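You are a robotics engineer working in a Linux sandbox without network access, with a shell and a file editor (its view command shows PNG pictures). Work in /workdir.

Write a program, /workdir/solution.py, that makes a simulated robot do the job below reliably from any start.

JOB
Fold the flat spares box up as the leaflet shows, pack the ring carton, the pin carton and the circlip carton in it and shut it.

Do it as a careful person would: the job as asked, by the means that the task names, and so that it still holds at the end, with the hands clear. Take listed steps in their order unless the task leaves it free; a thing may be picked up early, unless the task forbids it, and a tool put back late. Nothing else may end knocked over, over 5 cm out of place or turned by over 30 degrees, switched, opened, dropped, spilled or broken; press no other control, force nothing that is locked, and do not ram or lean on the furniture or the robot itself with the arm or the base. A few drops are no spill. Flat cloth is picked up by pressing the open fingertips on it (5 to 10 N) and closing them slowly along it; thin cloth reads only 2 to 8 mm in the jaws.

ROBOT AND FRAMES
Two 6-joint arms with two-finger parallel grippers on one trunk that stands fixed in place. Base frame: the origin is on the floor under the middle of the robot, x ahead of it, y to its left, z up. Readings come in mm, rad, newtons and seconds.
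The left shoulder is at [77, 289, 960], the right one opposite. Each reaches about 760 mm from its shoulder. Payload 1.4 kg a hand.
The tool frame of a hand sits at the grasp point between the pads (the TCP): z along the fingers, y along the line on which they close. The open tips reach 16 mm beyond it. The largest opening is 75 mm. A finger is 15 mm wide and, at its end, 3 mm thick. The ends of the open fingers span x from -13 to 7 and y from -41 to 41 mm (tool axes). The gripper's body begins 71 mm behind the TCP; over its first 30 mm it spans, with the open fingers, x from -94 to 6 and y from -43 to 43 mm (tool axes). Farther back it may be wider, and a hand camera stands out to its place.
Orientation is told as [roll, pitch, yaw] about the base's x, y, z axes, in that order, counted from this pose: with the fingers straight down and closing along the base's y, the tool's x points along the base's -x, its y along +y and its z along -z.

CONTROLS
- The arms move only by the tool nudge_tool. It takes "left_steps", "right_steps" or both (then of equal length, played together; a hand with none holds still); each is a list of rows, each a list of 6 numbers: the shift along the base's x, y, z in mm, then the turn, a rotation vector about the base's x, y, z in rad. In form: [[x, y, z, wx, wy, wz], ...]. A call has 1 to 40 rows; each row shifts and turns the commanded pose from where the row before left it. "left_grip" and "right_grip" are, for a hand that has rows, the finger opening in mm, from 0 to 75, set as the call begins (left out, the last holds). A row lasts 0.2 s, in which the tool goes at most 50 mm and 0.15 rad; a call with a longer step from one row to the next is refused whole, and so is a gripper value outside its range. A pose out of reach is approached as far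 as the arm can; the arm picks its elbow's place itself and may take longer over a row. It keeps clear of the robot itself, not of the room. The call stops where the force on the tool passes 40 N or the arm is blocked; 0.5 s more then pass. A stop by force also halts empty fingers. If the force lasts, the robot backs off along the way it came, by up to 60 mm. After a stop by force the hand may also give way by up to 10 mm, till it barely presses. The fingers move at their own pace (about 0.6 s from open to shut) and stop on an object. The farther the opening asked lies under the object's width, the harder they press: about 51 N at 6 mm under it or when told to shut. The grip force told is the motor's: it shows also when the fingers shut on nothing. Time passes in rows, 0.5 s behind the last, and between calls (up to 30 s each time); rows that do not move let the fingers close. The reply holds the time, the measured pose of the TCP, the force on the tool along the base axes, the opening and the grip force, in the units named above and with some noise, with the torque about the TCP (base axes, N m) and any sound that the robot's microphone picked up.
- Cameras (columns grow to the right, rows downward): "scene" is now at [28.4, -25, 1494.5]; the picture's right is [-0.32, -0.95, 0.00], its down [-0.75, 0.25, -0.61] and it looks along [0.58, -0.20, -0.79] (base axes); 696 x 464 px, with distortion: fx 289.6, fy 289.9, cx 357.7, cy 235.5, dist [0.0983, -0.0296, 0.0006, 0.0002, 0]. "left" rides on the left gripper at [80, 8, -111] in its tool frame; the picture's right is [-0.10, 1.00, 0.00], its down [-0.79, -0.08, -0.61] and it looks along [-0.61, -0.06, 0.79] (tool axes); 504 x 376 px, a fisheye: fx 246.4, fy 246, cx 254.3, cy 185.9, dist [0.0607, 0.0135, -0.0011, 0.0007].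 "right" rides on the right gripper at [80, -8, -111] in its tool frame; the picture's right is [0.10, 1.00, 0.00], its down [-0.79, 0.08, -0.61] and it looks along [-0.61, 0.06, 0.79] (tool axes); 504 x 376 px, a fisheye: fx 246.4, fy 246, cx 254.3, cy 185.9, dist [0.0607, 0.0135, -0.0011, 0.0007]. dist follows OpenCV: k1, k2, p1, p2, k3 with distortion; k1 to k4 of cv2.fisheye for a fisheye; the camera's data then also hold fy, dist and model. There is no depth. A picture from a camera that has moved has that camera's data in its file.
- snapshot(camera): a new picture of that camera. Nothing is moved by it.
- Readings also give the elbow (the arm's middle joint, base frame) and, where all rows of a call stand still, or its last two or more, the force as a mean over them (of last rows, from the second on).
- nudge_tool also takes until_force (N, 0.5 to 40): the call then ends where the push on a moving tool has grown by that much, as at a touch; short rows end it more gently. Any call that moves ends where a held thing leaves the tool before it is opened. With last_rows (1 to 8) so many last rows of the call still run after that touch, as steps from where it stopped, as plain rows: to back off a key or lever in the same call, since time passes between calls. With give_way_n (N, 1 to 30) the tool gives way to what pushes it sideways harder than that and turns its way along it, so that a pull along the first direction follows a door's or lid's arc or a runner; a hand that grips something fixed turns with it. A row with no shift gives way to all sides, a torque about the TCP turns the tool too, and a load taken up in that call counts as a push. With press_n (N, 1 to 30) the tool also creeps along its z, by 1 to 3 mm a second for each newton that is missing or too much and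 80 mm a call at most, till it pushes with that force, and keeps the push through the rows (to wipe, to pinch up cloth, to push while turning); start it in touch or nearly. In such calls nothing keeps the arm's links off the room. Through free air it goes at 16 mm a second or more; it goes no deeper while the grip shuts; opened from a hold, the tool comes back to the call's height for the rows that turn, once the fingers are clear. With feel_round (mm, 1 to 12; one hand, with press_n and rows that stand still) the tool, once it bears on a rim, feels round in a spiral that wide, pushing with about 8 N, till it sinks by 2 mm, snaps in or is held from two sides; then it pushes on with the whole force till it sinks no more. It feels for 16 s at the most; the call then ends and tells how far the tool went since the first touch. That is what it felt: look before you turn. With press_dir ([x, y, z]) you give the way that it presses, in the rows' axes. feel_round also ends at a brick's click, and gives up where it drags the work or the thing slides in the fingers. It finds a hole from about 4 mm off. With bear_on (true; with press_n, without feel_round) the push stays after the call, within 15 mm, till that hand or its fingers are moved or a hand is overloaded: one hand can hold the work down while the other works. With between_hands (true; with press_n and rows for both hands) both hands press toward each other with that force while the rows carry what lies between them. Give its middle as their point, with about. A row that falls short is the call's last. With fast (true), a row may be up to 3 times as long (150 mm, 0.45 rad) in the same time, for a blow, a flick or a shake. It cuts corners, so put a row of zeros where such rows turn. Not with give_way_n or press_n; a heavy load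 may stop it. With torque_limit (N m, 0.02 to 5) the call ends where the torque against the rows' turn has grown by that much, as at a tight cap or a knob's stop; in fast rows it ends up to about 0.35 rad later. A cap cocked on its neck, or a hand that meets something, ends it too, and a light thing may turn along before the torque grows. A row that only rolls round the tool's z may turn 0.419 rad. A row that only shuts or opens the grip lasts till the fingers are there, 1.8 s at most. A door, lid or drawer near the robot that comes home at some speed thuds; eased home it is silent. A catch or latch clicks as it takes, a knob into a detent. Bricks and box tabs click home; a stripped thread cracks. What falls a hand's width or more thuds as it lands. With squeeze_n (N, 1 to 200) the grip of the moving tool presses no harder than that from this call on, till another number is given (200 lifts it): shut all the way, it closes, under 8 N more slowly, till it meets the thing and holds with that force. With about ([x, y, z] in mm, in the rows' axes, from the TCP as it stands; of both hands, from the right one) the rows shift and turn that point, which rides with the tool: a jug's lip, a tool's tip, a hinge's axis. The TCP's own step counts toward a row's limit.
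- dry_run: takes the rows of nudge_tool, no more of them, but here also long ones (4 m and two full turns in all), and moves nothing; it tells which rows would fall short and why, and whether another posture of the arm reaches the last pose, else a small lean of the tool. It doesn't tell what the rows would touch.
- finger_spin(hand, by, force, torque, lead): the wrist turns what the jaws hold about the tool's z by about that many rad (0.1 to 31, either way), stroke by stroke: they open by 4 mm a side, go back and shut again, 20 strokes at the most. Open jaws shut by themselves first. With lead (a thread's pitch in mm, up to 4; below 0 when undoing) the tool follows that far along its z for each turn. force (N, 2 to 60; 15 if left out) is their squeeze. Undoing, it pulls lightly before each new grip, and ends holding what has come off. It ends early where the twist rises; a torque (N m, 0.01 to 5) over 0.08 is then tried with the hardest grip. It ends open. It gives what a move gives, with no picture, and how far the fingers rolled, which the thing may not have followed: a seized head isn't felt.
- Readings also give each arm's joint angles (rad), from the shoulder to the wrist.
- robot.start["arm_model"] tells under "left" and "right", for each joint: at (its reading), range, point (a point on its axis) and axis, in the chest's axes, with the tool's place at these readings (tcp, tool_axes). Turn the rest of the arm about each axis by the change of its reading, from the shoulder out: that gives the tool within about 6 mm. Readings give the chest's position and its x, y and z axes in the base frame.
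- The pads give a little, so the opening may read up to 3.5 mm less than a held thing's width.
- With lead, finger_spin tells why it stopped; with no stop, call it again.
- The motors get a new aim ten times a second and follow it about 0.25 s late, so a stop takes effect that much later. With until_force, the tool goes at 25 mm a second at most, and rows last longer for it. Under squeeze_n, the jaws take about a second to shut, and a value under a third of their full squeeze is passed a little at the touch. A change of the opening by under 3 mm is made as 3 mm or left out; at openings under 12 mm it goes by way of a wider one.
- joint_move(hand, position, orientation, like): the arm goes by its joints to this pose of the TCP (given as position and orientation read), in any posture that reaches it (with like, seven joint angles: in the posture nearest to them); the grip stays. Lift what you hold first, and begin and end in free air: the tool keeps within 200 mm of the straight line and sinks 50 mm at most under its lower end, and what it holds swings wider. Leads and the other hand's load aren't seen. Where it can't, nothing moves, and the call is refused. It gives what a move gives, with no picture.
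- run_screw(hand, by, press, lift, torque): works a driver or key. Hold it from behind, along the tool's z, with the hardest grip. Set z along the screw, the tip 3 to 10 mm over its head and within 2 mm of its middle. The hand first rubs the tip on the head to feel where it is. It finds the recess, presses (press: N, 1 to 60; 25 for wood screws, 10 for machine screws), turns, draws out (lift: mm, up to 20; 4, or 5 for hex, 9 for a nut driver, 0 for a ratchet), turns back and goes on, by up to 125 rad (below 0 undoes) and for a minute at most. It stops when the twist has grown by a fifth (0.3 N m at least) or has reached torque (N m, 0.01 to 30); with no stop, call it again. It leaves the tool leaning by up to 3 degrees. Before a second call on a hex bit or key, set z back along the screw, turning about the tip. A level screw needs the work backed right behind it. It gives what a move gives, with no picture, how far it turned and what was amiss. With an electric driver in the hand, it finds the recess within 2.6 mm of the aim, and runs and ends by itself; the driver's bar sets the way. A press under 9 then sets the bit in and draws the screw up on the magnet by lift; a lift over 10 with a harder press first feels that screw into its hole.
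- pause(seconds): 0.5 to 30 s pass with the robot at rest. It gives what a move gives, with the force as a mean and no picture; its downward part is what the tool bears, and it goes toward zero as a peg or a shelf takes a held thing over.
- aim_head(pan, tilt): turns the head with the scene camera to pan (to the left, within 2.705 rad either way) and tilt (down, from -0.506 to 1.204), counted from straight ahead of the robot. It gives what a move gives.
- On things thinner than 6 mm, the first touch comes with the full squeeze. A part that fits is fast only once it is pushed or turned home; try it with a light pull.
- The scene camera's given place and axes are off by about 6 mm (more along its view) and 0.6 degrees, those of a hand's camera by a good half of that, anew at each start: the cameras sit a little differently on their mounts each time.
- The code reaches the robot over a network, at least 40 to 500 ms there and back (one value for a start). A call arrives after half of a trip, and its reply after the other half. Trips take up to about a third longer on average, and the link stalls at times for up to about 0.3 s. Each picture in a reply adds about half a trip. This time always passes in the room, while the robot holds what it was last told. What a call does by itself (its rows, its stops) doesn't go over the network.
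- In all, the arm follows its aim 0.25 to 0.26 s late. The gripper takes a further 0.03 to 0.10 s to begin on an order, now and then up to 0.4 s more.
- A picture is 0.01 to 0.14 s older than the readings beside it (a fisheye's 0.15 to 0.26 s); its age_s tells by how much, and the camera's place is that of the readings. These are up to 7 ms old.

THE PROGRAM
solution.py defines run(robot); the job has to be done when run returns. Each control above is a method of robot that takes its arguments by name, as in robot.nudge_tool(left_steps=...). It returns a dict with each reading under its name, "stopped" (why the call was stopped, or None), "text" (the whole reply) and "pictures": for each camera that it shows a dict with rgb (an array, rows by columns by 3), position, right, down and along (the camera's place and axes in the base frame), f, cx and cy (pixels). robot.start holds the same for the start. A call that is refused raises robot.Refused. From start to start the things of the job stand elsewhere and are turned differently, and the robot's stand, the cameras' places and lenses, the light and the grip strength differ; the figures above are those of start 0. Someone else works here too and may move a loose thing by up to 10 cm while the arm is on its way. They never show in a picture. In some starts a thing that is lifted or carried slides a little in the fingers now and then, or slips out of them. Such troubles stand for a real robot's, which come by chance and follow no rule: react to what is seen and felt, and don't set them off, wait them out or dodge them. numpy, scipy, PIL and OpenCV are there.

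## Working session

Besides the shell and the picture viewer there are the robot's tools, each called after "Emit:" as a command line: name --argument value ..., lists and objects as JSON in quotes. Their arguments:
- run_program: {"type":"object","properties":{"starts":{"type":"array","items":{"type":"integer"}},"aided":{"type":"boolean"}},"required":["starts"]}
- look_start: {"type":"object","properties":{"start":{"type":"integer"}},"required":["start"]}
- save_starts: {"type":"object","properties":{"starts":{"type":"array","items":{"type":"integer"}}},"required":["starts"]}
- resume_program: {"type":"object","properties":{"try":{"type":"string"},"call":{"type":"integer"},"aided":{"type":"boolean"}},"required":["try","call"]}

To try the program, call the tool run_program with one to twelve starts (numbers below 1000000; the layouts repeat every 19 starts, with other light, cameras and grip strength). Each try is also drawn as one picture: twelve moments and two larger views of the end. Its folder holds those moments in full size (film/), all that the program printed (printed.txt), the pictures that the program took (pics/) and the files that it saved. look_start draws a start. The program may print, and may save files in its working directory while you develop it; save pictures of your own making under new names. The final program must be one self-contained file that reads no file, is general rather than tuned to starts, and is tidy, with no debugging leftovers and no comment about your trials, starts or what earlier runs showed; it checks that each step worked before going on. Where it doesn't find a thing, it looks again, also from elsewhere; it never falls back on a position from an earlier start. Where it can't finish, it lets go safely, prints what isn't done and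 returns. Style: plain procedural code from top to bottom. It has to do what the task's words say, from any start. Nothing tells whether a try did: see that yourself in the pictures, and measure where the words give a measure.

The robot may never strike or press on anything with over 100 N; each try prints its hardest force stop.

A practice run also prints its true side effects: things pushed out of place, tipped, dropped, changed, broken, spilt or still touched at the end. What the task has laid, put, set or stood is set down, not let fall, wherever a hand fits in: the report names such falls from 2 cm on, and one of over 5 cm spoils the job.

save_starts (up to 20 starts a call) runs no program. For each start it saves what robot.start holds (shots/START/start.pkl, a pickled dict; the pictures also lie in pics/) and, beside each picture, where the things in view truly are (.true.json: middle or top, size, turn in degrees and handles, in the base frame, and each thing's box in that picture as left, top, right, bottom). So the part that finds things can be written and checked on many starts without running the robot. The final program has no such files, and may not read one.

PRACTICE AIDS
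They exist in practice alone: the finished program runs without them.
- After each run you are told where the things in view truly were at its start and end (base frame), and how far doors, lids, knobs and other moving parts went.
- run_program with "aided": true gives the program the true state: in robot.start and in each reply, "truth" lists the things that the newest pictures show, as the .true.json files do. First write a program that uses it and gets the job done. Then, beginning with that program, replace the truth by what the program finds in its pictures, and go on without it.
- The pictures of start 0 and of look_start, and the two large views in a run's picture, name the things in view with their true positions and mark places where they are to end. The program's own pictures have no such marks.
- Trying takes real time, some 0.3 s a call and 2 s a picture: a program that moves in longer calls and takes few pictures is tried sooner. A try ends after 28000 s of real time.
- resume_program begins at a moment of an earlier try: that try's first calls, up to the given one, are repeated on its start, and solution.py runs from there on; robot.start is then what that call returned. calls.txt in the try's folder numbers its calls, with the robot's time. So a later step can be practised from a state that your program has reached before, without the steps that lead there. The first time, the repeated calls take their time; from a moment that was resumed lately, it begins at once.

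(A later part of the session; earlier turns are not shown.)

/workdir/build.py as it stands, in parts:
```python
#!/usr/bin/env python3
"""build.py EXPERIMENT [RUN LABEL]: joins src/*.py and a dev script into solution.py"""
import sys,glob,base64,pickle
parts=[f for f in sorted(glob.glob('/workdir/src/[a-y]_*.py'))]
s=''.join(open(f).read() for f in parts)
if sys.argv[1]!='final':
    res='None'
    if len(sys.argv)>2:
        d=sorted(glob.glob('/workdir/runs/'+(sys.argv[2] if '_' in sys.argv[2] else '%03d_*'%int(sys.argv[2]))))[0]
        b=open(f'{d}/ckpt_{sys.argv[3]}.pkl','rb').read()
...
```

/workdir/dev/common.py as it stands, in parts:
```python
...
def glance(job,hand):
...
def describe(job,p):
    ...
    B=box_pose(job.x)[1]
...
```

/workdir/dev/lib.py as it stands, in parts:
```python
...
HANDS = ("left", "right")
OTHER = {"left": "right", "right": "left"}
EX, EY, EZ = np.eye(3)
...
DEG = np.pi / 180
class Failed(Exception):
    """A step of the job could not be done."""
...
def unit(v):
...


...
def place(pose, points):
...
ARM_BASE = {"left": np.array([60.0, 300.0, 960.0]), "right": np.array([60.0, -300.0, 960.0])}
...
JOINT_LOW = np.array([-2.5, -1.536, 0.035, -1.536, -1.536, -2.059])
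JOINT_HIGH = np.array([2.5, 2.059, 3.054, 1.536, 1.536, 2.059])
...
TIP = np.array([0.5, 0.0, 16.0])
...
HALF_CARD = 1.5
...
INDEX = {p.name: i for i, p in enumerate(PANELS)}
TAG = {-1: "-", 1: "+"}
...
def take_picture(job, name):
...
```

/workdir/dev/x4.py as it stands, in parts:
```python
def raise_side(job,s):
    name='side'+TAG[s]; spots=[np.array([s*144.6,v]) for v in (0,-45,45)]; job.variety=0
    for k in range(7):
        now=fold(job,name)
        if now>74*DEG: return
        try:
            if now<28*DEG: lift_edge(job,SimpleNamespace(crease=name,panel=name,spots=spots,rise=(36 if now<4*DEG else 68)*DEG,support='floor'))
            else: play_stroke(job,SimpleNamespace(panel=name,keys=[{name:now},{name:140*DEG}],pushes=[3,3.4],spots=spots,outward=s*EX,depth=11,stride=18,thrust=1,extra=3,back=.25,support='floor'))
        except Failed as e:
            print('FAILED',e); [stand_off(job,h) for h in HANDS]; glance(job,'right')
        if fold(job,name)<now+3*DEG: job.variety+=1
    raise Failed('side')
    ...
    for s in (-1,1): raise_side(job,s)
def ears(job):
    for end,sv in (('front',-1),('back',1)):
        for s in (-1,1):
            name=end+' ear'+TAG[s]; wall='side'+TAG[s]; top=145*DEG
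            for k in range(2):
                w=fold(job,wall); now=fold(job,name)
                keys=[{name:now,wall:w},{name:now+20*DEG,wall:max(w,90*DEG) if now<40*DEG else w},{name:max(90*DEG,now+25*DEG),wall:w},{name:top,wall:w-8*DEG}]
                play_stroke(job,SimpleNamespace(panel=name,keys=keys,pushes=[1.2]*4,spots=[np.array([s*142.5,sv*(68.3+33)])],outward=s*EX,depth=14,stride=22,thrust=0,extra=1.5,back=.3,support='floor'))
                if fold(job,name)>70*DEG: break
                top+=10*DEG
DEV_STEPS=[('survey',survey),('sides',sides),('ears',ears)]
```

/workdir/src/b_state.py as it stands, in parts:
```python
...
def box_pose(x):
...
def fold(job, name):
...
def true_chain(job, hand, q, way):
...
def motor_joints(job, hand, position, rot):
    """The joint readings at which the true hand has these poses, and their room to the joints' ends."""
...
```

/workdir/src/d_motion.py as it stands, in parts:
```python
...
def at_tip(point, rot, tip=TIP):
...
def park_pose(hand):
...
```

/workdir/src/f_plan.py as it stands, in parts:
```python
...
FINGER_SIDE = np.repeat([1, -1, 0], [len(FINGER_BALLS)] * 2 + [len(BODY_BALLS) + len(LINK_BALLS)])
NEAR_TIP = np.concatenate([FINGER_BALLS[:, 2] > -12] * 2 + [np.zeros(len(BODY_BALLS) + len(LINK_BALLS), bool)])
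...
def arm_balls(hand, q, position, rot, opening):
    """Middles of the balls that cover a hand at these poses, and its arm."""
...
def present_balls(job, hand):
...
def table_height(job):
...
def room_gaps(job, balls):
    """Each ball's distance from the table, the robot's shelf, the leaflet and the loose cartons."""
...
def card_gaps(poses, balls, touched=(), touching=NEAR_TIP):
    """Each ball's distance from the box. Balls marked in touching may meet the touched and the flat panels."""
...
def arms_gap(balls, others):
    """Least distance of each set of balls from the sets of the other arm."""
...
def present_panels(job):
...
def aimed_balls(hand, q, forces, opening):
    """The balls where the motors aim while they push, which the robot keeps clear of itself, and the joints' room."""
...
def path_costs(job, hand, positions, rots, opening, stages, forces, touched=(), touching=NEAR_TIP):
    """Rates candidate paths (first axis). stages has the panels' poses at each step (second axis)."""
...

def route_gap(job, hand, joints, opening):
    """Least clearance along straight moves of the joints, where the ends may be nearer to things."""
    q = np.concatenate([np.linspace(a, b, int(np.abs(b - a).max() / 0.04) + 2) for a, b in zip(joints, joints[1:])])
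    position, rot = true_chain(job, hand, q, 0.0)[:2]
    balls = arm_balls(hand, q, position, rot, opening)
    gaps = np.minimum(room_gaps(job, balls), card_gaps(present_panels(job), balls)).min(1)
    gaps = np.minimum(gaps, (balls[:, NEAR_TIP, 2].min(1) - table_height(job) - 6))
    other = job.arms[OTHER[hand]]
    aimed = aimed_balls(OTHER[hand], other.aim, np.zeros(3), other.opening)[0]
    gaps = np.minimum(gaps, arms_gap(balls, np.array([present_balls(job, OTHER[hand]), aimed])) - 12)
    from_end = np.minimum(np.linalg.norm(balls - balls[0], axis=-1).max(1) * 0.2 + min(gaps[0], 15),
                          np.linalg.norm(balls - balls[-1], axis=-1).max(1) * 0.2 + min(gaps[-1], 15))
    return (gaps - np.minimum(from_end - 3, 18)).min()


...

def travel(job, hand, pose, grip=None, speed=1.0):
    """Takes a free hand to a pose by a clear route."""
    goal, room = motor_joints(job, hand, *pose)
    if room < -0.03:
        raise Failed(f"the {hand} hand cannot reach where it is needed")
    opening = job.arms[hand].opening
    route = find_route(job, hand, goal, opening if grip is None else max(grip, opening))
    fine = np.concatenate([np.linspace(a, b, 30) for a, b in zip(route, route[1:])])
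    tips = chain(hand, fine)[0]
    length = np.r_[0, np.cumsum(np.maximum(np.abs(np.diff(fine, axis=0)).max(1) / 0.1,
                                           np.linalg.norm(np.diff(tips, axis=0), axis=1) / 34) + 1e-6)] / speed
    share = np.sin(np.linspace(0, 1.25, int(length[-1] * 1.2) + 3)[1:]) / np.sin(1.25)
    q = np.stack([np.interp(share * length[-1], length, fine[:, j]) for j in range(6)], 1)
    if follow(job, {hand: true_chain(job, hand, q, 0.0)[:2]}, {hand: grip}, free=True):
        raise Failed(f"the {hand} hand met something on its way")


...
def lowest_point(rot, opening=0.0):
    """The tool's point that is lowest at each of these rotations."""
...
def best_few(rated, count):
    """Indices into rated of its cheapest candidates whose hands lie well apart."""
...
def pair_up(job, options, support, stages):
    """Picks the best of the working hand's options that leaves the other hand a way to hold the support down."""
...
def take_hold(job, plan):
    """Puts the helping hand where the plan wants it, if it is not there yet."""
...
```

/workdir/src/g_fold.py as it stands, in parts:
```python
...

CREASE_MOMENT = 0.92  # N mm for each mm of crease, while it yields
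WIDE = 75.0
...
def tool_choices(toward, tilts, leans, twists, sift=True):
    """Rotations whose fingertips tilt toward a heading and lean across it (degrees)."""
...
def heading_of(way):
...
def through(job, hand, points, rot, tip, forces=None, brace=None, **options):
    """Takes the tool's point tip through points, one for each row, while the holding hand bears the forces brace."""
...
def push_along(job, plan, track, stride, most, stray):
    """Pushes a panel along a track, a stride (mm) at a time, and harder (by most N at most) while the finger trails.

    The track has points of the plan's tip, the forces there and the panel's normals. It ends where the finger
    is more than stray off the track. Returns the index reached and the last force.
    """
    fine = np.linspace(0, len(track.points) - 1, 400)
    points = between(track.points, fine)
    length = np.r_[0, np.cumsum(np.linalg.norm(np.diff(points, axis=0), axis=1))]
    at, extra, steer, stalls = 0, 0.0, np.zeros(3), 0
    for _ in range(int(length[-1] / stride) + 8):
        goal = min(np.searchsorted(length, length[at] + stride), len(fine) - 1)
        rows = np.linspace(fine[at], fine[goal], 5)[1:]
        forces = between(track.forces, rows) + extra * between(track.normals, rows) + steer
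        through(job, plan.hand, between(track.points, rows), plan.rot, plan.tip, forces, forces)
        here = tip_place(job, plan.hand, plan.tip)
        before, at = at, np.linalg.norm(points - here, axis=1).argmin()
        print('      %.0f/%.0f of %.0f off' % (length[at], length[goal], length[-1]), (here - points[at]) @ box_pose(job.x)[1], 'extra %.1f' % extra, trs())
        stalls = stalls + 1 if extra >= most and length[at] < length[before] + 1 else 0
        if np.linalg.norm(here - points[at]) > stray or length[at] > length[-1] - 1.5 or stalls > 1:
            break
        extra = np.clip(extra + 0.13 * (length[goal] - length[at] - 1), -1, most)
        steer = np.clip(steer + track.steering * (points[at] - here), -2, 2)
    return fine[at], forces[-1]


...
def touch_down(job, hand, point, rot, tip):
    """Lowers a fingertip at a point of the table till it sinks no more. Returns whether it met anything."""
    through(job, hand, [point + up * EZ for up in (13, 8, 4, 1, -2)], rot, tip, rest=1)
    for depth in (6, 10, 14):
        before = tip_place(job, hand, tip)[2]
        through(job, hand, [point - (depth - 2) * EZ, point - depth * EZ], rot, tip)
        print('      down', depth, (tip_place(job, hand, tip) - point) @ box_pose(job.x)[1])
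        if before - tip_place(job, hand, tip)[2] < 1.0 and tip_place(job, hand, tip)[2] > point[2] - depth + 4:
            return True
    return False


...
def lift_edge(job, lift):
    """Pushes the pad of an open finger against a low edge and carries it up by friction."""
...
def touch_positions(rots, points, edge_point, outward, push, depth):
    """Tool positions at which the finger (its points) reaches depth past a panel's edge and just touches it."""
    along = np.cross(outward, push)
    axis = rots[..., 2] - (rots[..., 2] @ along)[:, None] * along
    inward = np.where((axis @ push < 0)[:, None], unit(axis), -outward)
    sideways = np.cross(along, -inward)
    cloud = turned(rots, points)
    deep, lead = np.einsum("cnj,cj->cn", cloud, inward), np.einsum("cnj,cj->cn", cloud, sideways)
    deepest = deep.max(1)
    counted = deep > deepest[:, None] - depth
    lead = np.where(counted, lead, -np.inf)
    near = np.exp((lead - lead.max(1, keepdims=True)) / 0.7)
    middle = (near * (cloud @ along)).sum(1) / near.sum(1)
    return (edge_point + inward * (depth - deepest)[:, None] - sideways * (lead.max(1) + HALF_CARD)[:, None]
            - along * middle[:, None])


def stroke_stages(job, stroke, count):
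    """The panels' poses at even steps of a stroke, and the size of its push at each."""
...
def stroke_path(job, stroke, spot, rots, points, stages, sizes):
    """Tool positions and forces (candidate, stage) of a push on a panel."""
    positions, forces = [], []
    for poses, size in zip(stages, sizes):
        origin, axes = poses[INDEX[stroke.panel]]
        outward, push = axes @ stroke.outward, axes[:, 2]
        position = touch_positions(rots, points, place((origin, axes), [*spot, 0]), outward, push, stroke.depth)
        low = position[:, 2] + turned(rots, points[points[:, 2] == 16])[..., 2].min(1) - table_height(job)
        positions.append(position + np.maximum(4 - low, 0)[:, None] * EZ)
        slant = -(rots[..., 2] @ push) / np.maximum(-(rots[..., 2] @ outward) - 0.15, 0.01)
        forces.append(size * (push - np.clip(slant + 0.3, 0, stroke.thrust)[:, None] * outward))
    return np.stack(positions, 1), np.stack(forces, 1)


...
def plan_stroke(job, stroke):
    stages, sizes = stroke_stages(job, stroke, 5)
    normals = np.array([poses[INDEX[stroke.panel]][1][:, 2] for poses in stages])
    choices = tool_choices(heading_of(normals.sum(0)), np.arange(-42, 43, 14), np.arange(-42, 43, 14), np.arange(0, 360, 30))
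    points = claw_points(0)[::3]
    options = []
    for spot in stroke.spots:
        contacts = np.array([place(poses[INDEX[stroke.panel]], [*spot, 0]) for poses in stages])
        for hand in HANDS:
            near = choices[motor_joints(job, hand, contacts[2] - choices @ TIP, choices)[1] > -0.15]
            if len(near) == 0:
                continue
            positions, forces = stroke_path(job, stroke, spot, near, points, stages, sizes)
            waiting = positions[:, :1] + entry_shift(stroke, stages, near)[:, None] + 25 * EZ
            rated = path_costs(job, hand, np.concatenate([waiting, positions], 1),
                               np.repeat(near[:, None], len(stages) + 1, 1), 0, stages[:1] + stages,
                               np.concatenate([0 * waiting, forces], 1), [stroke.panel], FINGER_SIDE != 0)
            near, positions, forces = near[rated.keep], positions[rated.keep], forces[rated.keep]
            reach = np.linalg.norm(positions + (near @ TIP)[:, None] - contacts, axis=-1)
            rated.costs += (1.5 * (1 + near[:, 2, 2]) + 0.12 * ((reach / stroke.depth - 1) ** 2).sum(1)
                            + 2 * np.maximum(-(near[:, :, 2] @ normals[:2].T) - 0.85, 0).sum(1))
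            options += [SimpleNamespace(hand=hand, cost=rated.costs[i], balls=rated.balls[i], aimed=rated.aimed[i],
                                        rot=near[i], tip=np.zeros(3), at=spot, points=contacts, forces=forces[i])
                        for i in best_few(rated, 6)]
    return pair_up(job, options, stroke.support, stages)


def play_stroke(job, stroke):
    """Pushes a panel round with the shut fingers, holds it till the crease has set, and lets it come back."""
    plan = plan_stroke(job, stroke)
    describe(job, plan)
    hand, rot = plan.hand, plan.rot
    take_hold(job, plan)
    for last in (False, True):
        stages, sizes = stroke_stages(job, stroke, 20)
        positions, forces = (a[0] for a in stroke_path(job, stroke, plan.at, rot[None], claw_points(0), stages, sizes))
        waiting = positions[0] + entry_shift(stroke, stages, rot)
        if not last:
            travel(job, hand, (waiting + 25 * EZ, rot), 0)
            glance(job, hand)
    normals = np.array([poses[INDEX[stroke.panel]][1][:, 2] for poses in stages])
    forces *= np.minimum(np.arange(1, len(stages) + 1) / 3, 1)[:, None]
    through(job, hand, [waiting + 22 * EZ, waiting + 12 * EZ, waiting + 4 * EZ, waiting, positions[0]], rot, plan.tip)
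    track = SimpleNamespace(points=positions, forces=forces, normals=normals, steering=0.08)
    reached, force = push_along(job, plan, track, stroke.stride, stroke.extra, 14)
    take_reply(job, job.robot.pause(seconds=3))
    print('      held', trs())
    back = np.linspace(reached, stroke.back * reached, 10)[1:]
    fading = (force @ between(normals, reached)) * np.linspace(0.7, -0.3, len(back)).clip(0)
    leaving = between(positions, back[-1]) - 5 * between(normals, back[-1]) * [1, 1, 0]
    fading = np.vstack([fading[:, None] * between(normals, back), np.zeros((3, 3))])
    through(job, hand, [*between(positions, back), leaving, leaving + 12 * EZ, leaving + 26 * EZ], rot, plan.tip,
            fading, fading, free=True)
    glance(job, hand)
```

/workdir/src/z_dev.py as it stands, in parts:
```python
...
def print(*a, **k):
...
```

View /workdir/runs/034_start4/film.png

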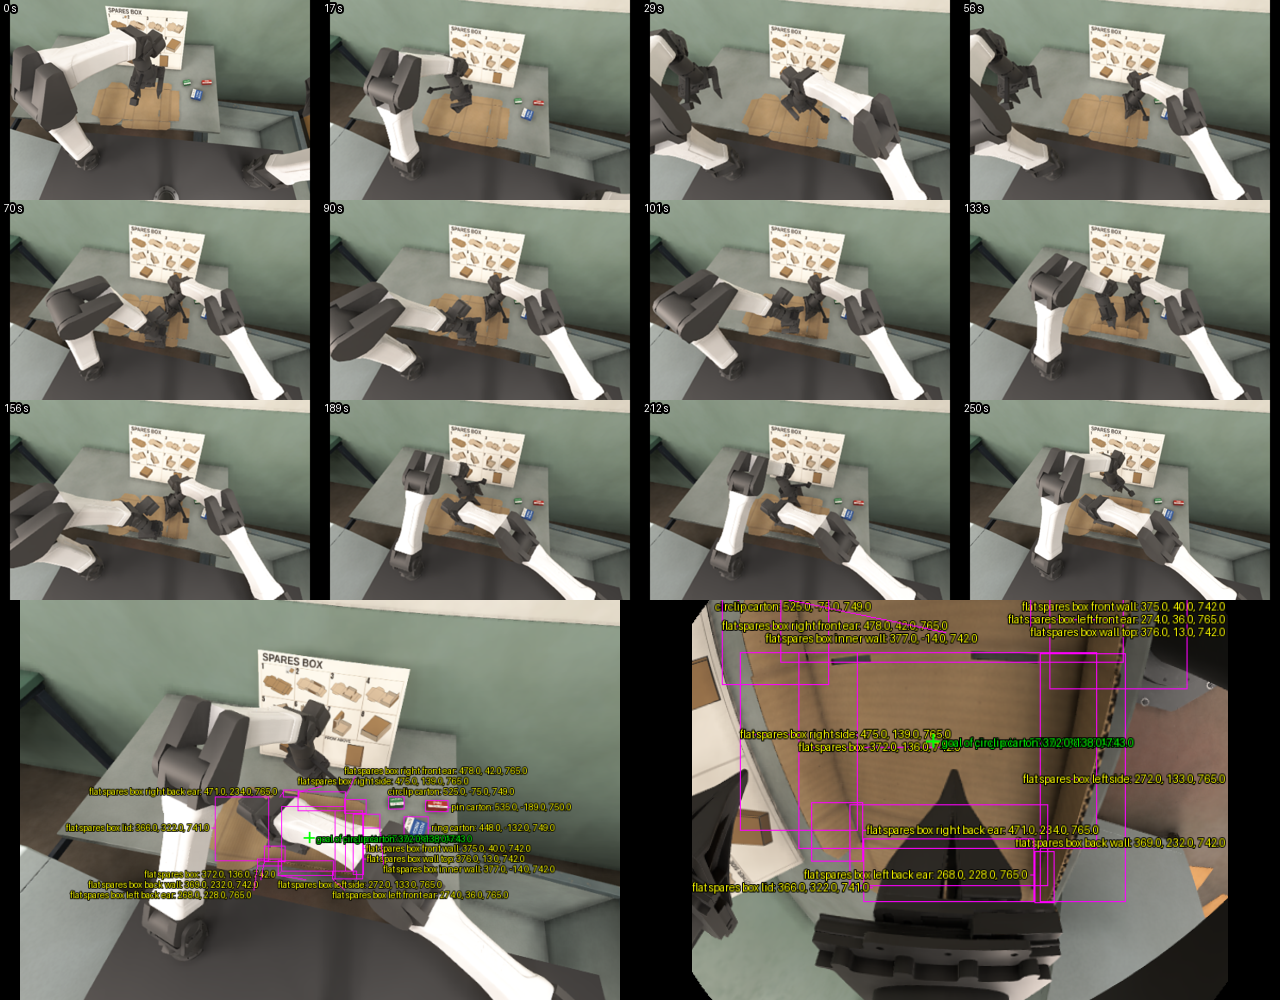

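```bash
cd /workdir && python3 - <<'EOF'
s=open('src/f_plan.py').read()
a=s.index('def route_gap('); b=s.index('def travel(')
s=s[:a]+'''def hand_gaps(job, hand, q, opening, poses):
    """The balls of a free hand at these joint positions, and its clearance at each."""
    position, rot = true_chain(job, hand, q, 0.0)[:2]
    balls = arm_balls(hand, q, position, rot, opening)
    gaps = np.minimum(room_gaps(job, balls), card_gaps(poses, balls)).min(1)
    gaps = np.minimum(gaps, (balls[:, NEAR_TIP, 2].min(1) - table_height(job) - 6))
    other = job.arms[OTHER[hand]]
    aimed = aimed_balls(OTHER[hand], other.aim, np.zeros(3), other.opening)[0]
    return balls, np.minimum(gaps, arms_gap(balls, np.array([present_balls(job, OTHER[hand]), aimed])) - 12)


def random_step(job, hand, q):
    """Joint positions near q, more often higher up and nearer to where the hand parks."""
    random = job.random
    position, rot = true_chain(job, hand, q, 0.0)[:2]
    home = motor_joints(job, hand, *park_pose(hand))[0]
    way = (EZ * random.uniform(0.2, 1) + unit((ARM_BASE[hand] - position) * [1, 1, 0]) * random.uniform(0, 0.7)
           + random.normal(0, 0.35, 3) * [1, 1, 0])
    step, room = motor_joints(job, hand, position + random.uniform(20, 110) * way, rot)
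    if room < 0.03 or random.random() < 0.3:
        step = q + (home - q) * random.uniform(0, 0.5, 6) + random.normal(0, 0.08, 6) - [0, 0.1, 0, 0, 0, 0]
    return np.clip(step, JOINT_LOW + [0.05, 0.05, 0.45, 0.05, 0.05, 0.05], JOINT_HIGH - 0.05)


def find_route(job, hand, goal, opening):
    """Joint positions through which the hand gets clear of everything to the joints goal."""
    start, poses = job.arms[hand].q, present_panels(job)
    ends, end_gaps = hand_gaps(job, hand, np.array([start, goal]), opening, poses)

    def clear(a, b, slack):
        balls, gaps = hand_gaps(job, hand, np.linspace(a, b, int(np.abs(b - a).max() / 0.04) + 2), opening, poses)
        need = np.linalg.norm(balls[:, None] - ends, axis=-1).max(-1) * 0.2 + np.minimum(end_gaps, 15) - 3
        return (gaps >= np.minimum(need.min(1), 18) - slack).all()

    trees, route = ([[start]], [[goal]]), [start, goal]
    for attempt in range(1200):
        slack = attempt / 100
        if clear(route[0], route[-1], slack) if attempt == 0 else False:
            break
        tree, other = trees[attempt % 2], trees[1 - attempt % 2]
        branch = tree[job.random.integers(len(tree))]
        step = random_step(job, hand, branch[-1])
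        if clear(branch[-1], step, slack):
            tree.append(branch + [step])
            meeting = other[job.random.integers(len(other) // 2, len(other))]
            if clear(step, meeting[-1], slack):
                route = (tree[-1] + meeting[::-1])[::1 - 2 * (attempt % 2)]
                break
    else:
        raise Failed(f"no clear way was found for the {hand} hand")
    short = [0]
    while short[-1] < len(route) - 1:
        short.append(next((k for k in range(len(route) - 1, short[-1] + 1, -1)
                           if clear(route[short[-1]], route[k], slack)), short[-1] + 1))
    return [route[k] for k in short]


'''.replace("if clear(route[0], route[-1], slack) if attempt == 0 else False:","if attempt == 0 and clear(start, goal, slack):")+s[b:]
open('src/f_plan.py','w').write(s)
s=open('src/g_fold.py').read()
s=s.replace('''    middle = (near * (cloud @ along)).sum(1) / near.sum(1)
    return (edge_point + inward * (depth - deepest)[:, None] - sideways * (lead.max(1) + HALF_CARD)[:, None]
            - along * middle[:, None])''','''    middle = (near * (cloud @ along)).sum(1) / near.sum(1)
    short = deepest - (near * deep).sum(1) / near.sum(1)
    return (edge_point + inward * (depth - deepest)[:, None] - sideways * (lead.max(1) + HALF_CARD)[:, None]
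            - along * middle[:, None]), short''')
s=s.replace('''reaches depth past a panel's edge and just touches it."""''','''reaches depth past a panel's edge and just touches it,
    and how far from its end it touches."""''')
s=s.replace('''    positions, forces = [], []
    for poses, size''','''    positions, forces, shorts = [], [], []
    for poses, size''').replace("        position = touch_positions(","        position, short = touch_positions(").replace('''    return np.stack(positions, 1), np.stack(forces, 1)''','''        shorts.append(short)
    return np.stack(positions, 1), np.stack(forces, 1), np.stack(shorts, 1)''')
s=s.replace("            positions, forces = stroke_path(job, stroke, spot, near,","            positions, forces, shorts = stroke_path(job, stroke, spot, near,")
s=s.replace("+ 2 * np.maximum(-(near[:, :, 2] @ normals[:2].T) - 0.85, 0).sum(1))","+ 2 * np.maximum(-(near[:, :, 2] @ normals[:2].T) - 0.85, 0).sum(1)\n                            + stroke.by_tip * shorts[rated.keep, :2].mean(1) / stroke.depth)")
s=s.replace("        positions, forces = (a[0] for a in","        positions, forces, _ = (a[0] for a in")
s=s.replace('''        stalls = stalls + 1 if extra >= most and length[at] < length[before] + 1 else 0
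        if np.linalg.norm(here - points[at]) > stray or length[at] > length[-1] - 1.5 or stalls > 1:
            break
        extra = np.clip(extra + 0.13 * (length[goal] - length[at] - 1), -1, most)''','''        stalled = length[at] < length[before] + 1
        stalls = stalls + (stalled and (extra >= most or length[at] > length[-1] - 5))
        if np.linalg.norm(here - points[at]) > stray or length[at] > length[-1] - 1.5 or stalls > 1:
            break
        extra = np.clip(extra + 0.13 * (length[goal] - length[at] - 1) + 0.6 * stalled, -1, most)''')
s=s.replace("job.robot.pause(seconds=3))","job.robot.pause(seconds=4))")
s=s.replace("        print('      %.0f/%.0f of %.0f off'","        if VERBOSE: print('      %.0f/%.0f of %.0f off'").replace("        print('      down'","        if VERBOSE: print('      down'").replace("CREASE_MOMENT = 0.92","VERBOSE = True\nCREASE_MOMENT = 0.92")
open('src/g_fold.py','w').write(s)
s=open('dev/x4.py').read()
s=s.replace("depth=11,stride=18","depth=11,by_tip=0,stride=18").replace("now>74*DEG","now>76*DEG")
a=s.index('def ears')
s=s[:a]+'''def ears(job):
    for end,sv in (('front',-1),('back',1)):
        for s in (-1,1):
            name=end+' ear'+TAG[s]; wall='side'+TAG[s]; top=132*DEG
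            for k in range(2):
                w=fold(job,wall); now=fold(job,name)
                keys=[{name:now,wall:w},{name:now+20*DEG,wall:max(w,88*DEG) if now<40*DEG else w},{name:max(90*DEG,now+25*DEG),wall:w},{name:top,wall:w-5*DEG}]
                play_stroke(job,SimpleNamespace(panel=name,keys=keys,pushes=[.9]*4,spots=[np.array([s*141,sv*(68.3+46)])],outward=s*EX,depth=27,by_tip=3,stride=24,thrust=0,extra=1.2,back=.3,support='floor'))
                if fold(job,name)>65*DEG: break
                top+=10*DEG
DEV_STEPS=[('survey',survey),('sides',sides),('ears',ears)]
'''
open('dev/x4.py','w').write(s)
EOF
./build.py x4 034_start4 ears
```

```text
resume 034_start4 call 116
```

Emit:
resume_program --try "034_start4" --call 116 --aided true

```text
start 4: the program ran to its end; ended at 407 s after 66 calls; force stops 0; side effects: kit box is still touched; picture: runs/035_start4/film.png
truly, at the start (base frame, mm): flat spares box middle [372.0, 136.0, 741.0], turned 2.0 degrees; ring carton middle [448.0, -132.0, 749.0], turned 167.0 degrees; flat spares box inside top [372.0, 137.0, 743.0], turned 2.0 degrees; pin carton middle [535.0, -189.0, 750.0], turned -83.0 degrees; circlip carton middle [525.0, -75.0, 749.0], turned -74.0 degrees; flat spares box left side middle [251.0, 132.0, 741.0], turned to 0.0 degrees (shut 90.0, open 0.0); flat spares box left front ear middle [255.0, 34.0, 741.0], turned to -0.0 degrees (shut 90.0, open 0.0); flat spares box front wall middle [375.0, 40.0, 741.0], turned to -0.0 degrees (shut 90.0, open 0.0); flat spares box wall top middle [376.0, 13.0, 741.0], turned to -0.0 degrees (shut 90.0, open 0.0); flat spares box inner wall middle [377.0, -14.0, 741.0], turned to -0.0 degrees (shut 90.0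, open 0.0); flat spares box left back ear middle [248.0, 227.0, 741.0], turned to 0.0 degrees (shut 90.0, open 0.0); flat spares box back wall middle [369.0, 231.0, 741.0], turned to -0.0 degrees (shut 90.0, open 0.0); flat spares box right side middle [492.0, 140.0, 741.0], turned to 0.0 degrees (shut 90.0, open 0.0); flat spares box right front ear middle [496.0, 42.0, 741.0], turned to -0.0 degrees (shut 90.0, open 0.0); flat spares box right back ear middle [489.0, 235.0, 741.0], turned to 0.0 degrees (shut 90.0, open 0.0); flat spares box left lid wing middle [255.0, 321.0, 741.0], turned to 0.0 degrees (shut 90.0, open 0.0)
truly, at the end (base frame, mm): flat spares box middle [372.0, 136.0, 741.0], turned 2.0 degrees; ring carton middle [448.0, -132.0, 749.0], turned 167.0 degrees; flat spares box inside top [372.0, 138.0, 743.0], turned 2.0 degrees; pin carton middle [535.0, -189.0, 750.0], turned -83.0 degrees; circlip carton middle [525.0, -75.0, 749.0], turned -74.0 degrees; flat spares box right back ear middle [452.0, 212.0, 774.0], turned to 78.5 degrees (shut 90.0, open 0.0); flat spares box left side middle [268.0, 133.0, 765.0], turned to 72.8 degrees (shut 90.0, open 0.0); flat spares box left front ear middle [298.0, 58.0, 773.0], turned to 75.1 degrees (shut 90.0, open 0.0); flat spares box front wall middle [375.0, 40.0, 741.0], turned to 0.0 degrees (shut 90.0, open 0.0); flat spares box left back ear middle [291.0, 208.0, 772.0], turned to 75.5 degrees (shut 90.0, open 0.0); flat spares box right lid wing middle [476.0, 328.0, 742.0], turned to -0.0 degrees (shut 90.0, open 0.0); flat spares box back wall middle [369.0, 232.0, 742.0], turned to 0.0 degrees (shut 90.0, open 0.0); flat spares box wall top middle [376.0, 13.0, 742.0], turned to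 -0.0 degrees (shut 90.0, open 0.0); flat spares box lid middle [366.0, 322.0, 742.0], turned to -0.0 degrees (shut 90.0, open 0.0); flat spares box right front ear middle [455.0, 63.0, 775.0], turned to 75.0 degrees (shut 90.0, open 0.0); flat spares box right side middle [478.0, 139.0, 764.0], turned to 66.0 degrees (shut 90.0, open 0.0)
truly, parts that move: flat spares box left side turns from 90 (shut) to 0 (open) degrees: 0 at the start, 0 to 136.5 on the way, 72.8 at the end; flat spares box left front ear turns from 90 (shut) to 0 (open) degrees: -0 at the start, -4 to 131 on the way, 75.1 at the end; flat spares box front wall turns from 90 (shut) to 0 (open) degrees: -0 at the start, -0 to -0 on the way, 0 at the end; flat spares box wall top turns from 90 (shut) to 0 (open) degrees: -0 at the start, -0 to -0 on the way, -0 at the end; flat spares box inner wall turns from 90 (shut) to 0 (open) degrees: -0 at the start, -0 to -0 on the way, -0 at the end; flat spares box left back ear turns from 90 (shut) to 0 (open) degrees: 0 at the start, -4 to 132.2 on the way, 75.5 at the end; flat spares box back wall turns from 90 (shut) to 0 (open) degrees: -0 at the start, -0 to -0 on the way, 0 at the end; flat spares box right side turns from 90 (shut) to 0 (open) degrees: 0 at the start, 0 to 133.5 on the way, 66 at the end
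```

```bash
cd /workdir && ./p "" 150
```

```text
== 035_start4
--- ears at call 116, clock 245
   plan right cost 2.56 total 3.06 at [-141.  -114.3] z [  5.  69. -72.] x [ 21. -71. -67.] hold [32.  0.] [-12. -22. -97.]
 122 r 0.91/43 box 381 132 742.0 y0.7 (372 136 y2) s- 81 s+ 75
      25/24 of 135 off [0.6 0.9 1.5] extra 0.0 s- 86 fe- 10 s+ 75
      46/49 of 135 off [0.2 1.1 1. ] extra -0.3 s- 87 fe- 15 s+ 75
      68/70 of 135 off [-0.8  0.7 -0.2] extra 0.0 s- 88 fe- 44 s+ 75
      93/92 of 135 off [ 0.6 -0.5  2. ] extra 0.2 s- 85 fe- 78 s+ 75
      114/117 of 135 off [-3.3 -0.6 -1.5] extra -0.1 s- 78 fe- 106 s+ 75
      135/135 of 135 off [-1.9 -1.5 -0.7] extra 0.2 s- 74 fe- 130 s+ 75
      held s- 74 fe- 131 s+ 75
 132 r 0.93/65 box 383 130 743.5 y-0.0 (372 136 y2) s- 74 fe- 75 s+ 75
   plan right cost 1.92 total 2.42 at [ 141.  -114.3] z [ -4.  69. -72.] x [-95. -25. -18.] hold [-32.   0.] [ 18.  -9. -98.]
 138 r 0.97/96 box 379 131 743.3 y1.1 (372 136 y2) s- 74 fe- 75 s+ 75
      25/24 of 121 off [-0.5  1.2 -0.8] extra 0.0 s- 74 fe- 75 s+ 79 fe+ 22
      48/50 of 121 off [-0.3 -0.2 -0.2] extra -0.3 s- 74 fe- 75 s+ 79 fe+ 46
      72/72 of 121 off [-0.1  0.2 -0.6] extra -0.2 s- 74 fe- 75 s+ 78 fe+ 72
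      94/96 of 121 off [-0.7  0.3 -0.9] extra -0.3 s- 74 fe- 75 s+ 74 fe+ 99
      118/118 of 121 off [ 1.  -0.4 -0.1] extra -0.2 s- 74 fe- 75 s+ 70 fe+ 126
      120/121 of 121 off [ 0.8 -0.6 -0.8] extra -0.3 s- 74 fe- 75 s+ 70 fe+ 129
      held s- 74 fe- 75 s+ 70 fe+ 130
 148 r 0.40/52 box 379 131 743.3 y1.1 (372 136 y2) s- 74 fe- 75 s+ 70 fe+ 75
   plan left cost 2.34 total 3.03 at [-141.   114.3] z [  5. -69. -72.] x [-21. -71.  67.] hold [-32. -40.] [   0.    0. -100.]
 154 l 0.89/165 box 380 129 743.0 y0.4 (372 136 y2) s- 74 fe- 75 s+ 70 fe+ 75
      28/24 of 161 off [ 3.  -2.4  0.9] extra 0.0 s- 88 fe- 75 be- 14 s+ 70 fe+ 75
      53/53 of 161 off [-0.4 -0.6  0.6] extra -0.6 s- 88 fe- 75 be- 14 s+ 70 fe+ 75
      72/77 of 161 off [-0.  -0.6  0.5] extra -0.7 s- 90 fe- 75 be- 19 s+ 70 fe+ 75
      94/96 of 161 off [ 2.4  1.  -2.2] extra -0.1 s- 89 fe- 75 be- 48 s+ 70 fe+ 75
      118/119 of 161 off [-4.4 -1.  -1.7] extra -0.0 s- 86 fe- 75 be- 78 s+ 70 fe+ 75
      143/142 of 161 off [-1.4  0.4 -1. ] extra -0.1 s- 77 fe- 75 be- 109 s+ 70 fe+ 75
      161/161 of 161 off [-1.6 -0.3 -1. ] extra -0.4 s- 73 fe- 75 be- 132 s+ 70 fe+ 75
      held s- 73 fe- 75 be- 132 s+ 70 fe+ 75
 165 l 0.98/123 box 377 127 743.0 y1.3 (372 136 y2) s- 73 fe- 75 be- 76 s+ 70 fe+ 75
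   plan left cost 1.92 total 2.55 at [141.  114.3] z [ -4. -69. -72.] x [ 21. -71.  67.] hold [-32.   0.] [   0.    0. -100.]
 171 l 0.98/121 box 382 129 743.3 y1.8 (372 136 y2) s- 73 fe- 75 be- 76 s+ 70 fe+ 75
      26/25 of 162 off [-2.6 -1.7  0.3] extra 0.0 s- 73 fe- 75 be- 76 s+ 80 fe+ 75 be+ 12
      50/50 of 162 off [-0.  -0.4  0.6] extra -0.3 s- 73 fe- 75 be- 76 s+ 81 fe+ 75 be+ 13
      74/75 of 162 off [0.3 1.  0.8] extra -0.4 s- 73 fe- 75 be- 76 s+ 87 fe+ 75 be+ 15
      95/98 of 162 off [ 0.2 -0.3 -0.5] extra -0.3 s- 73 fe- 75 be- 76 s+ 86 fe+ 75 be+ 41
      118/119 of 162 off [ 0.9 -0.3 -1.1] extra -0.1 s- 73 fe- 75 be- 76 s+ 80 fe+ 75 be+ 76
      143/142 of 162 off [ 0. -0. -1.] extra -0.1 s- 73 fe- 75 be- 76 s+ 71 fe+ 75 be+ 110
      162/162 of 162 off [ 2.7  0.2 -1. ] extra -0.3 s- 73 fe- 75 be- 76 s+ 66 fe+ 75 be+ 136
      held s- 73 fe- 75 be- 76 s+ 66 fe+ 75 be+ 137
 182 l 0.95/99 box 380 128 743.2 y1.0 (372 136 y2) s- 73 fe- 75 be- 76 s+ 66 fe+ 75 be+ 78
--- end at call 182, clock 406
```

```bash
cd /workdir && cat >> src/g_fold.py <<'EOF'
def roll_track(job, stages, sizes, u):
    """The track on which a fingertip curls the inner front wall over."""
    poses = [stage[INDEX["inner"]] for stage in stages]
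    normals = np.array([pose[1][:, 2] for pose in poses])
    points = np.array([place(pose, [u, -158, -HALF_CARD]) for pose in poses])
    back = np.clip(normals @ box_pose(job.x)[1][:, 1], 0, 1)[:, None]
    return SimpleNamespace(points=points - normals * back * (2.5 + 3 * back ** 4), normals=normals,
                           forces=sizes[:, None] * normals, steering=0.1)


def roll_front(job, stroke):
    """Curls the inner front wall over with one finger of the open hand."""
    inward = box_pose(job.x)[1][:, 1]
    stages, sizes = stroke_stages(job, stroke, 6)
    choices = tool_choices(heading_of(inward), [0], np.arange(-45, 46, 7.5), [90, 270], False)
    tips = lowest_point(choices) * [1, 0, 1] + np.sign(choices[:, :, 1] @ inward)[:, None] * EY * stroke.opening / 2
    tips[np.abs(choices[:, 2, 0]) < 0.01, 0] = TIP[0]
    options = []
    for u in (0, -12, 12):
        track = roll_track(job, stages, sizes, u)
        rots = np.repeat(choices[:, None], len(stages), 1)
        positions = track.points - np.einsum("nkij,nj->nki", rots, tips)
        for hand in HANDS:
            rated = path_costs(job, hand, positions, rots, stroke.opening, stages, track.forces, ["inner", "rim"], FINGER_SIDE != 0)
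            rated.costs += 3 * (1 + choices[rated.keep, 2, 2]) + 0.01 * abs(u)
            options += [SimpleNamespace(hand=hand, cost=rated.costs[i], balls=rated.balls[i], aimed=rated.aimed[i],
                                        rot=choices[rated.keep[i]], tip=tips[rated.keep[i]], at=u,
                                        points=track.points, forces=track.forces) for i in best_few(rated, 5)]
    plan = pair_up(job, options, "floor", stages)
    describe(job, plan)
    hand, rot, tip = plan.hand, plan.rot, plan.tip
    take_hold(job, plan)
    travel(job, hand, at_tip(plan.points[0] - 14 * inward + 20 * EZ, rot, tip), stroke.opening)
    glance(job, hand)
    track = roll_track(job, *stroke_stages(job, stroke, 30), plan.at)
    through(job, hand, [track.points[0] - a * inward + b * EZ for a, b in ((14, 10), (12, 0), (5, 0), (0, 0))], rot, tip)
    push_along(job, plan, track, 14, 4, 16)
    return plan


EOF
cat >> dev/x4.py <<'EOF'
def restand(job):
    for s in (-1,1):
        name='side'+TAG[s]; now=fold(job,name)
        play_stroke(job,SimpleNamespace(panel=name,keys=[{name:now},{name:92*DEG}],pushes=[1,1.5],spots=[np.array([s*144.6,v]) for v in (0,-30,30)],outward=s*EX,depth=11,by_tip=0,stride=24,thrust=0,extra=1,back=.25,support='floor'))
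def frontlift(job):
    spots=[np.array([u,-170.6]) for u in (0,-15,15)]
    for k in range(4):
        now=fold(job,'front')
        if now>30*DEG: return
        lift_edge(job,SimpleNamespace(crease='front',panel='inner',spots=spots,rise=(36 if now<4*DEG else 55)*DEG,support='floor'))
def snap(job,*names):
    for n in names: take_picture(job,n)
def roll(job):
    f=fold(job,'front'); K=lambda a,b,c:dict(front=a*DEG,rim=b*DEG,inner=c*DEG)
    plan=roll_front(job,SimpleNamespace(keys=[K(f/DEG,0,0),K(90,6,5),K(92,30,20),K(90,60,35),K(88,80,50)],pushes=[.5,2.3,4.5,5,5],opening=66))
    snap(job,'left','right','scene'); job.plan=plan
DEV_STEPS+=[('restand',restand),('frontlift',frontlift),('roll',roll)]
EOF
./build.py x4 035_start4 end restand
```

```text
resume 035_start4 call 182
```

Emit:
resume_program --try "035_start4" --call 182 --aided true

```text
start 4: the program ran to its end; ended at 606 s after 102 calls; force stops 0; side effects: kit box is still touched; kit box inner is still touched; picture: runs/036_start4/film.png
truly, at the start (base frame, mm): flat spares box middle [372.0, 136.0, 741.0], turned 2.0 degrees; ring carton middle [448.0, -132.0, 749.0], turned 167.0 degrees; flat spares box inside top [372.0, 137.0, 743.0], turned 2.0 degrees; pin carton middle [535.0, -189.0, 750.0], turned -83.0 degrees; circlip carton middle [525.0, -75.0, 749.0], turned -74.0 degrees; flat spares box left side middle [251.0, 132.0, 741.0], turned to 0.0 degrees (shut 90.0, open 0.0); flat spares box left front ear middle [255.0, 34.0, 741.0], turned to -0.0 degrees (shut 90.0, open 0.0); flat spares box front wall middle [375.0, 40.0, 741.0], turned to -0.0 degrees (shut 90.0, open 0.0); flat spares box wall top middle [376.0, 13.0, 741.0], turned to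 -0.0 degrees (shut 90.0, open 0.0); flat spares box inner wall middle [377.0, -14.0, 741.0], turned to -0.0 degrees (shut 90.0, open 0.0); flat spares box left back ear middle [248.0, 227.0, 741.0], turned to 0.0 degrees (shut 90.0, open 0.0); flat spares box back wall middle [369.0, 231.0, 741.0], turned to -0.0 degrees (shut 90.0, open 0.0); flat spares box right side middle [492.0, 140.0, 741.0], turned to 0.0 degrees (shut 90.0, open 0.0); flat spares box right front ear middle [496.0, 42.0, 741.0], turned to -0.0 degrees (shut 90.0, open 0.0); flat spares box right back ear middle [489.0, 235.0, 741.0], turned to 0.0 degrees (shut 90.0, open 0.0); flat spares box left lid wing middle [255.0, 321.0, 741.0], turned to 0.0 degrees (shut 90.0, open 0.0)
truly, at the end (base frame, mm): flat spares box middle [372.0, 135.0, 741.0], turned 2.0 degrees; ring carton middle [448.0, -132.0, 749.0], turned 167.0 degrees; flat spares box inside top [372.0, 137.0, 743.0], turned 2.0 degrees; pin carton middle [535.0, -189.0, 750.0], turned -83.0 degrees; circlip carton middle [525.0, -75.0, 749.0], turned -74.0 degrees; flat spares box wall top middle [374.0, 72.0, 791.0], turned to 57.4 degrees (shut 90.0, open 0.0); flat spares box inner wall middle [373.0, 98.0, 796.0], turned to 18.5 degrees (shut 90.0, open 0.0); flat spares box front wall middle [374.0, 66.0, 766.0], turned to 96.0 degrees (shut 90.0, open 0.0); flat spares box back wall middle [369.0, 231.0, 741.0], turned to 0.0 degrees (shut 90.0, open 0.0); flat spares box left back ear middle [294.0, 208.0, 770.0], turned to 75.5 degrees (shut 90.0, open 0.0); flat spares box right back ear middle [445.0, 211.0, 770.0], turned to 78.4 degrees (shut 90.0, open 0.0); flat spares box left front ear middle [295.0, 83.0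, 770.0], turned to 128.0 degrees (shut 90.0, open 0.0); flat spares box left side middle [271.0, 132.0, 765.0], turned to 78.3 degrees (shut 90.0, open 0.0); flat spares box right side middle [473.0, 138.0, 765.0], turned to 78.1 degrees (shut 90.0, open 0.0); flat spares box lid middle [367.0, 321.0, 742.0], turned to -0.0 degrees (shut 90.0, open 0.0); flat spares box left lid wing middle [257.0, 321.0, 742.0], turned to -0.0 degrees (shut 90.0, open 0.0)
truly, parts that move: flat spares box left side turns from 90 (shut) to 0 (open) degrees: 0 at the start, 0 to 90.9 on the way, 78.3 at the end; flat spares box left front ear turns from 90 (shut) to 0 (open) degrees: -0 at the start, -1.1 to 131 on the way, 128 at the end; flat spares box front wall turns from 90 (shut) to 0 (open) degrees: -0 at the start, -0 to 97.2 on the way, 96 at the end; flat spares box wall top turns from 90 (shut) to 0 (open) degrees: -0 at the start, -0.5 to 57.4 on the way, 57.4 at the end; flat spares box inner wall turns from 90 (shut) to 0 (open) degrees: -0 at the start, -0.2 to 18.5 on the way, 18.5 at the end; flat spares box left back ear turns from 90 (shut) to 0 (open) degrees: 0 at the start, -1.2 to 132.2 on the way, 75.5 at the end; flat spares box back wall turns from 90 (shut) to 0 (open) degrees: -0 at the start, -0 to -0 on the way, 0 at the end; flat spares box right side turns from 90 (shut) to 0 (open) degrees: 0 at the start, 0 to 91 on the way, 78.1 at the end
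```

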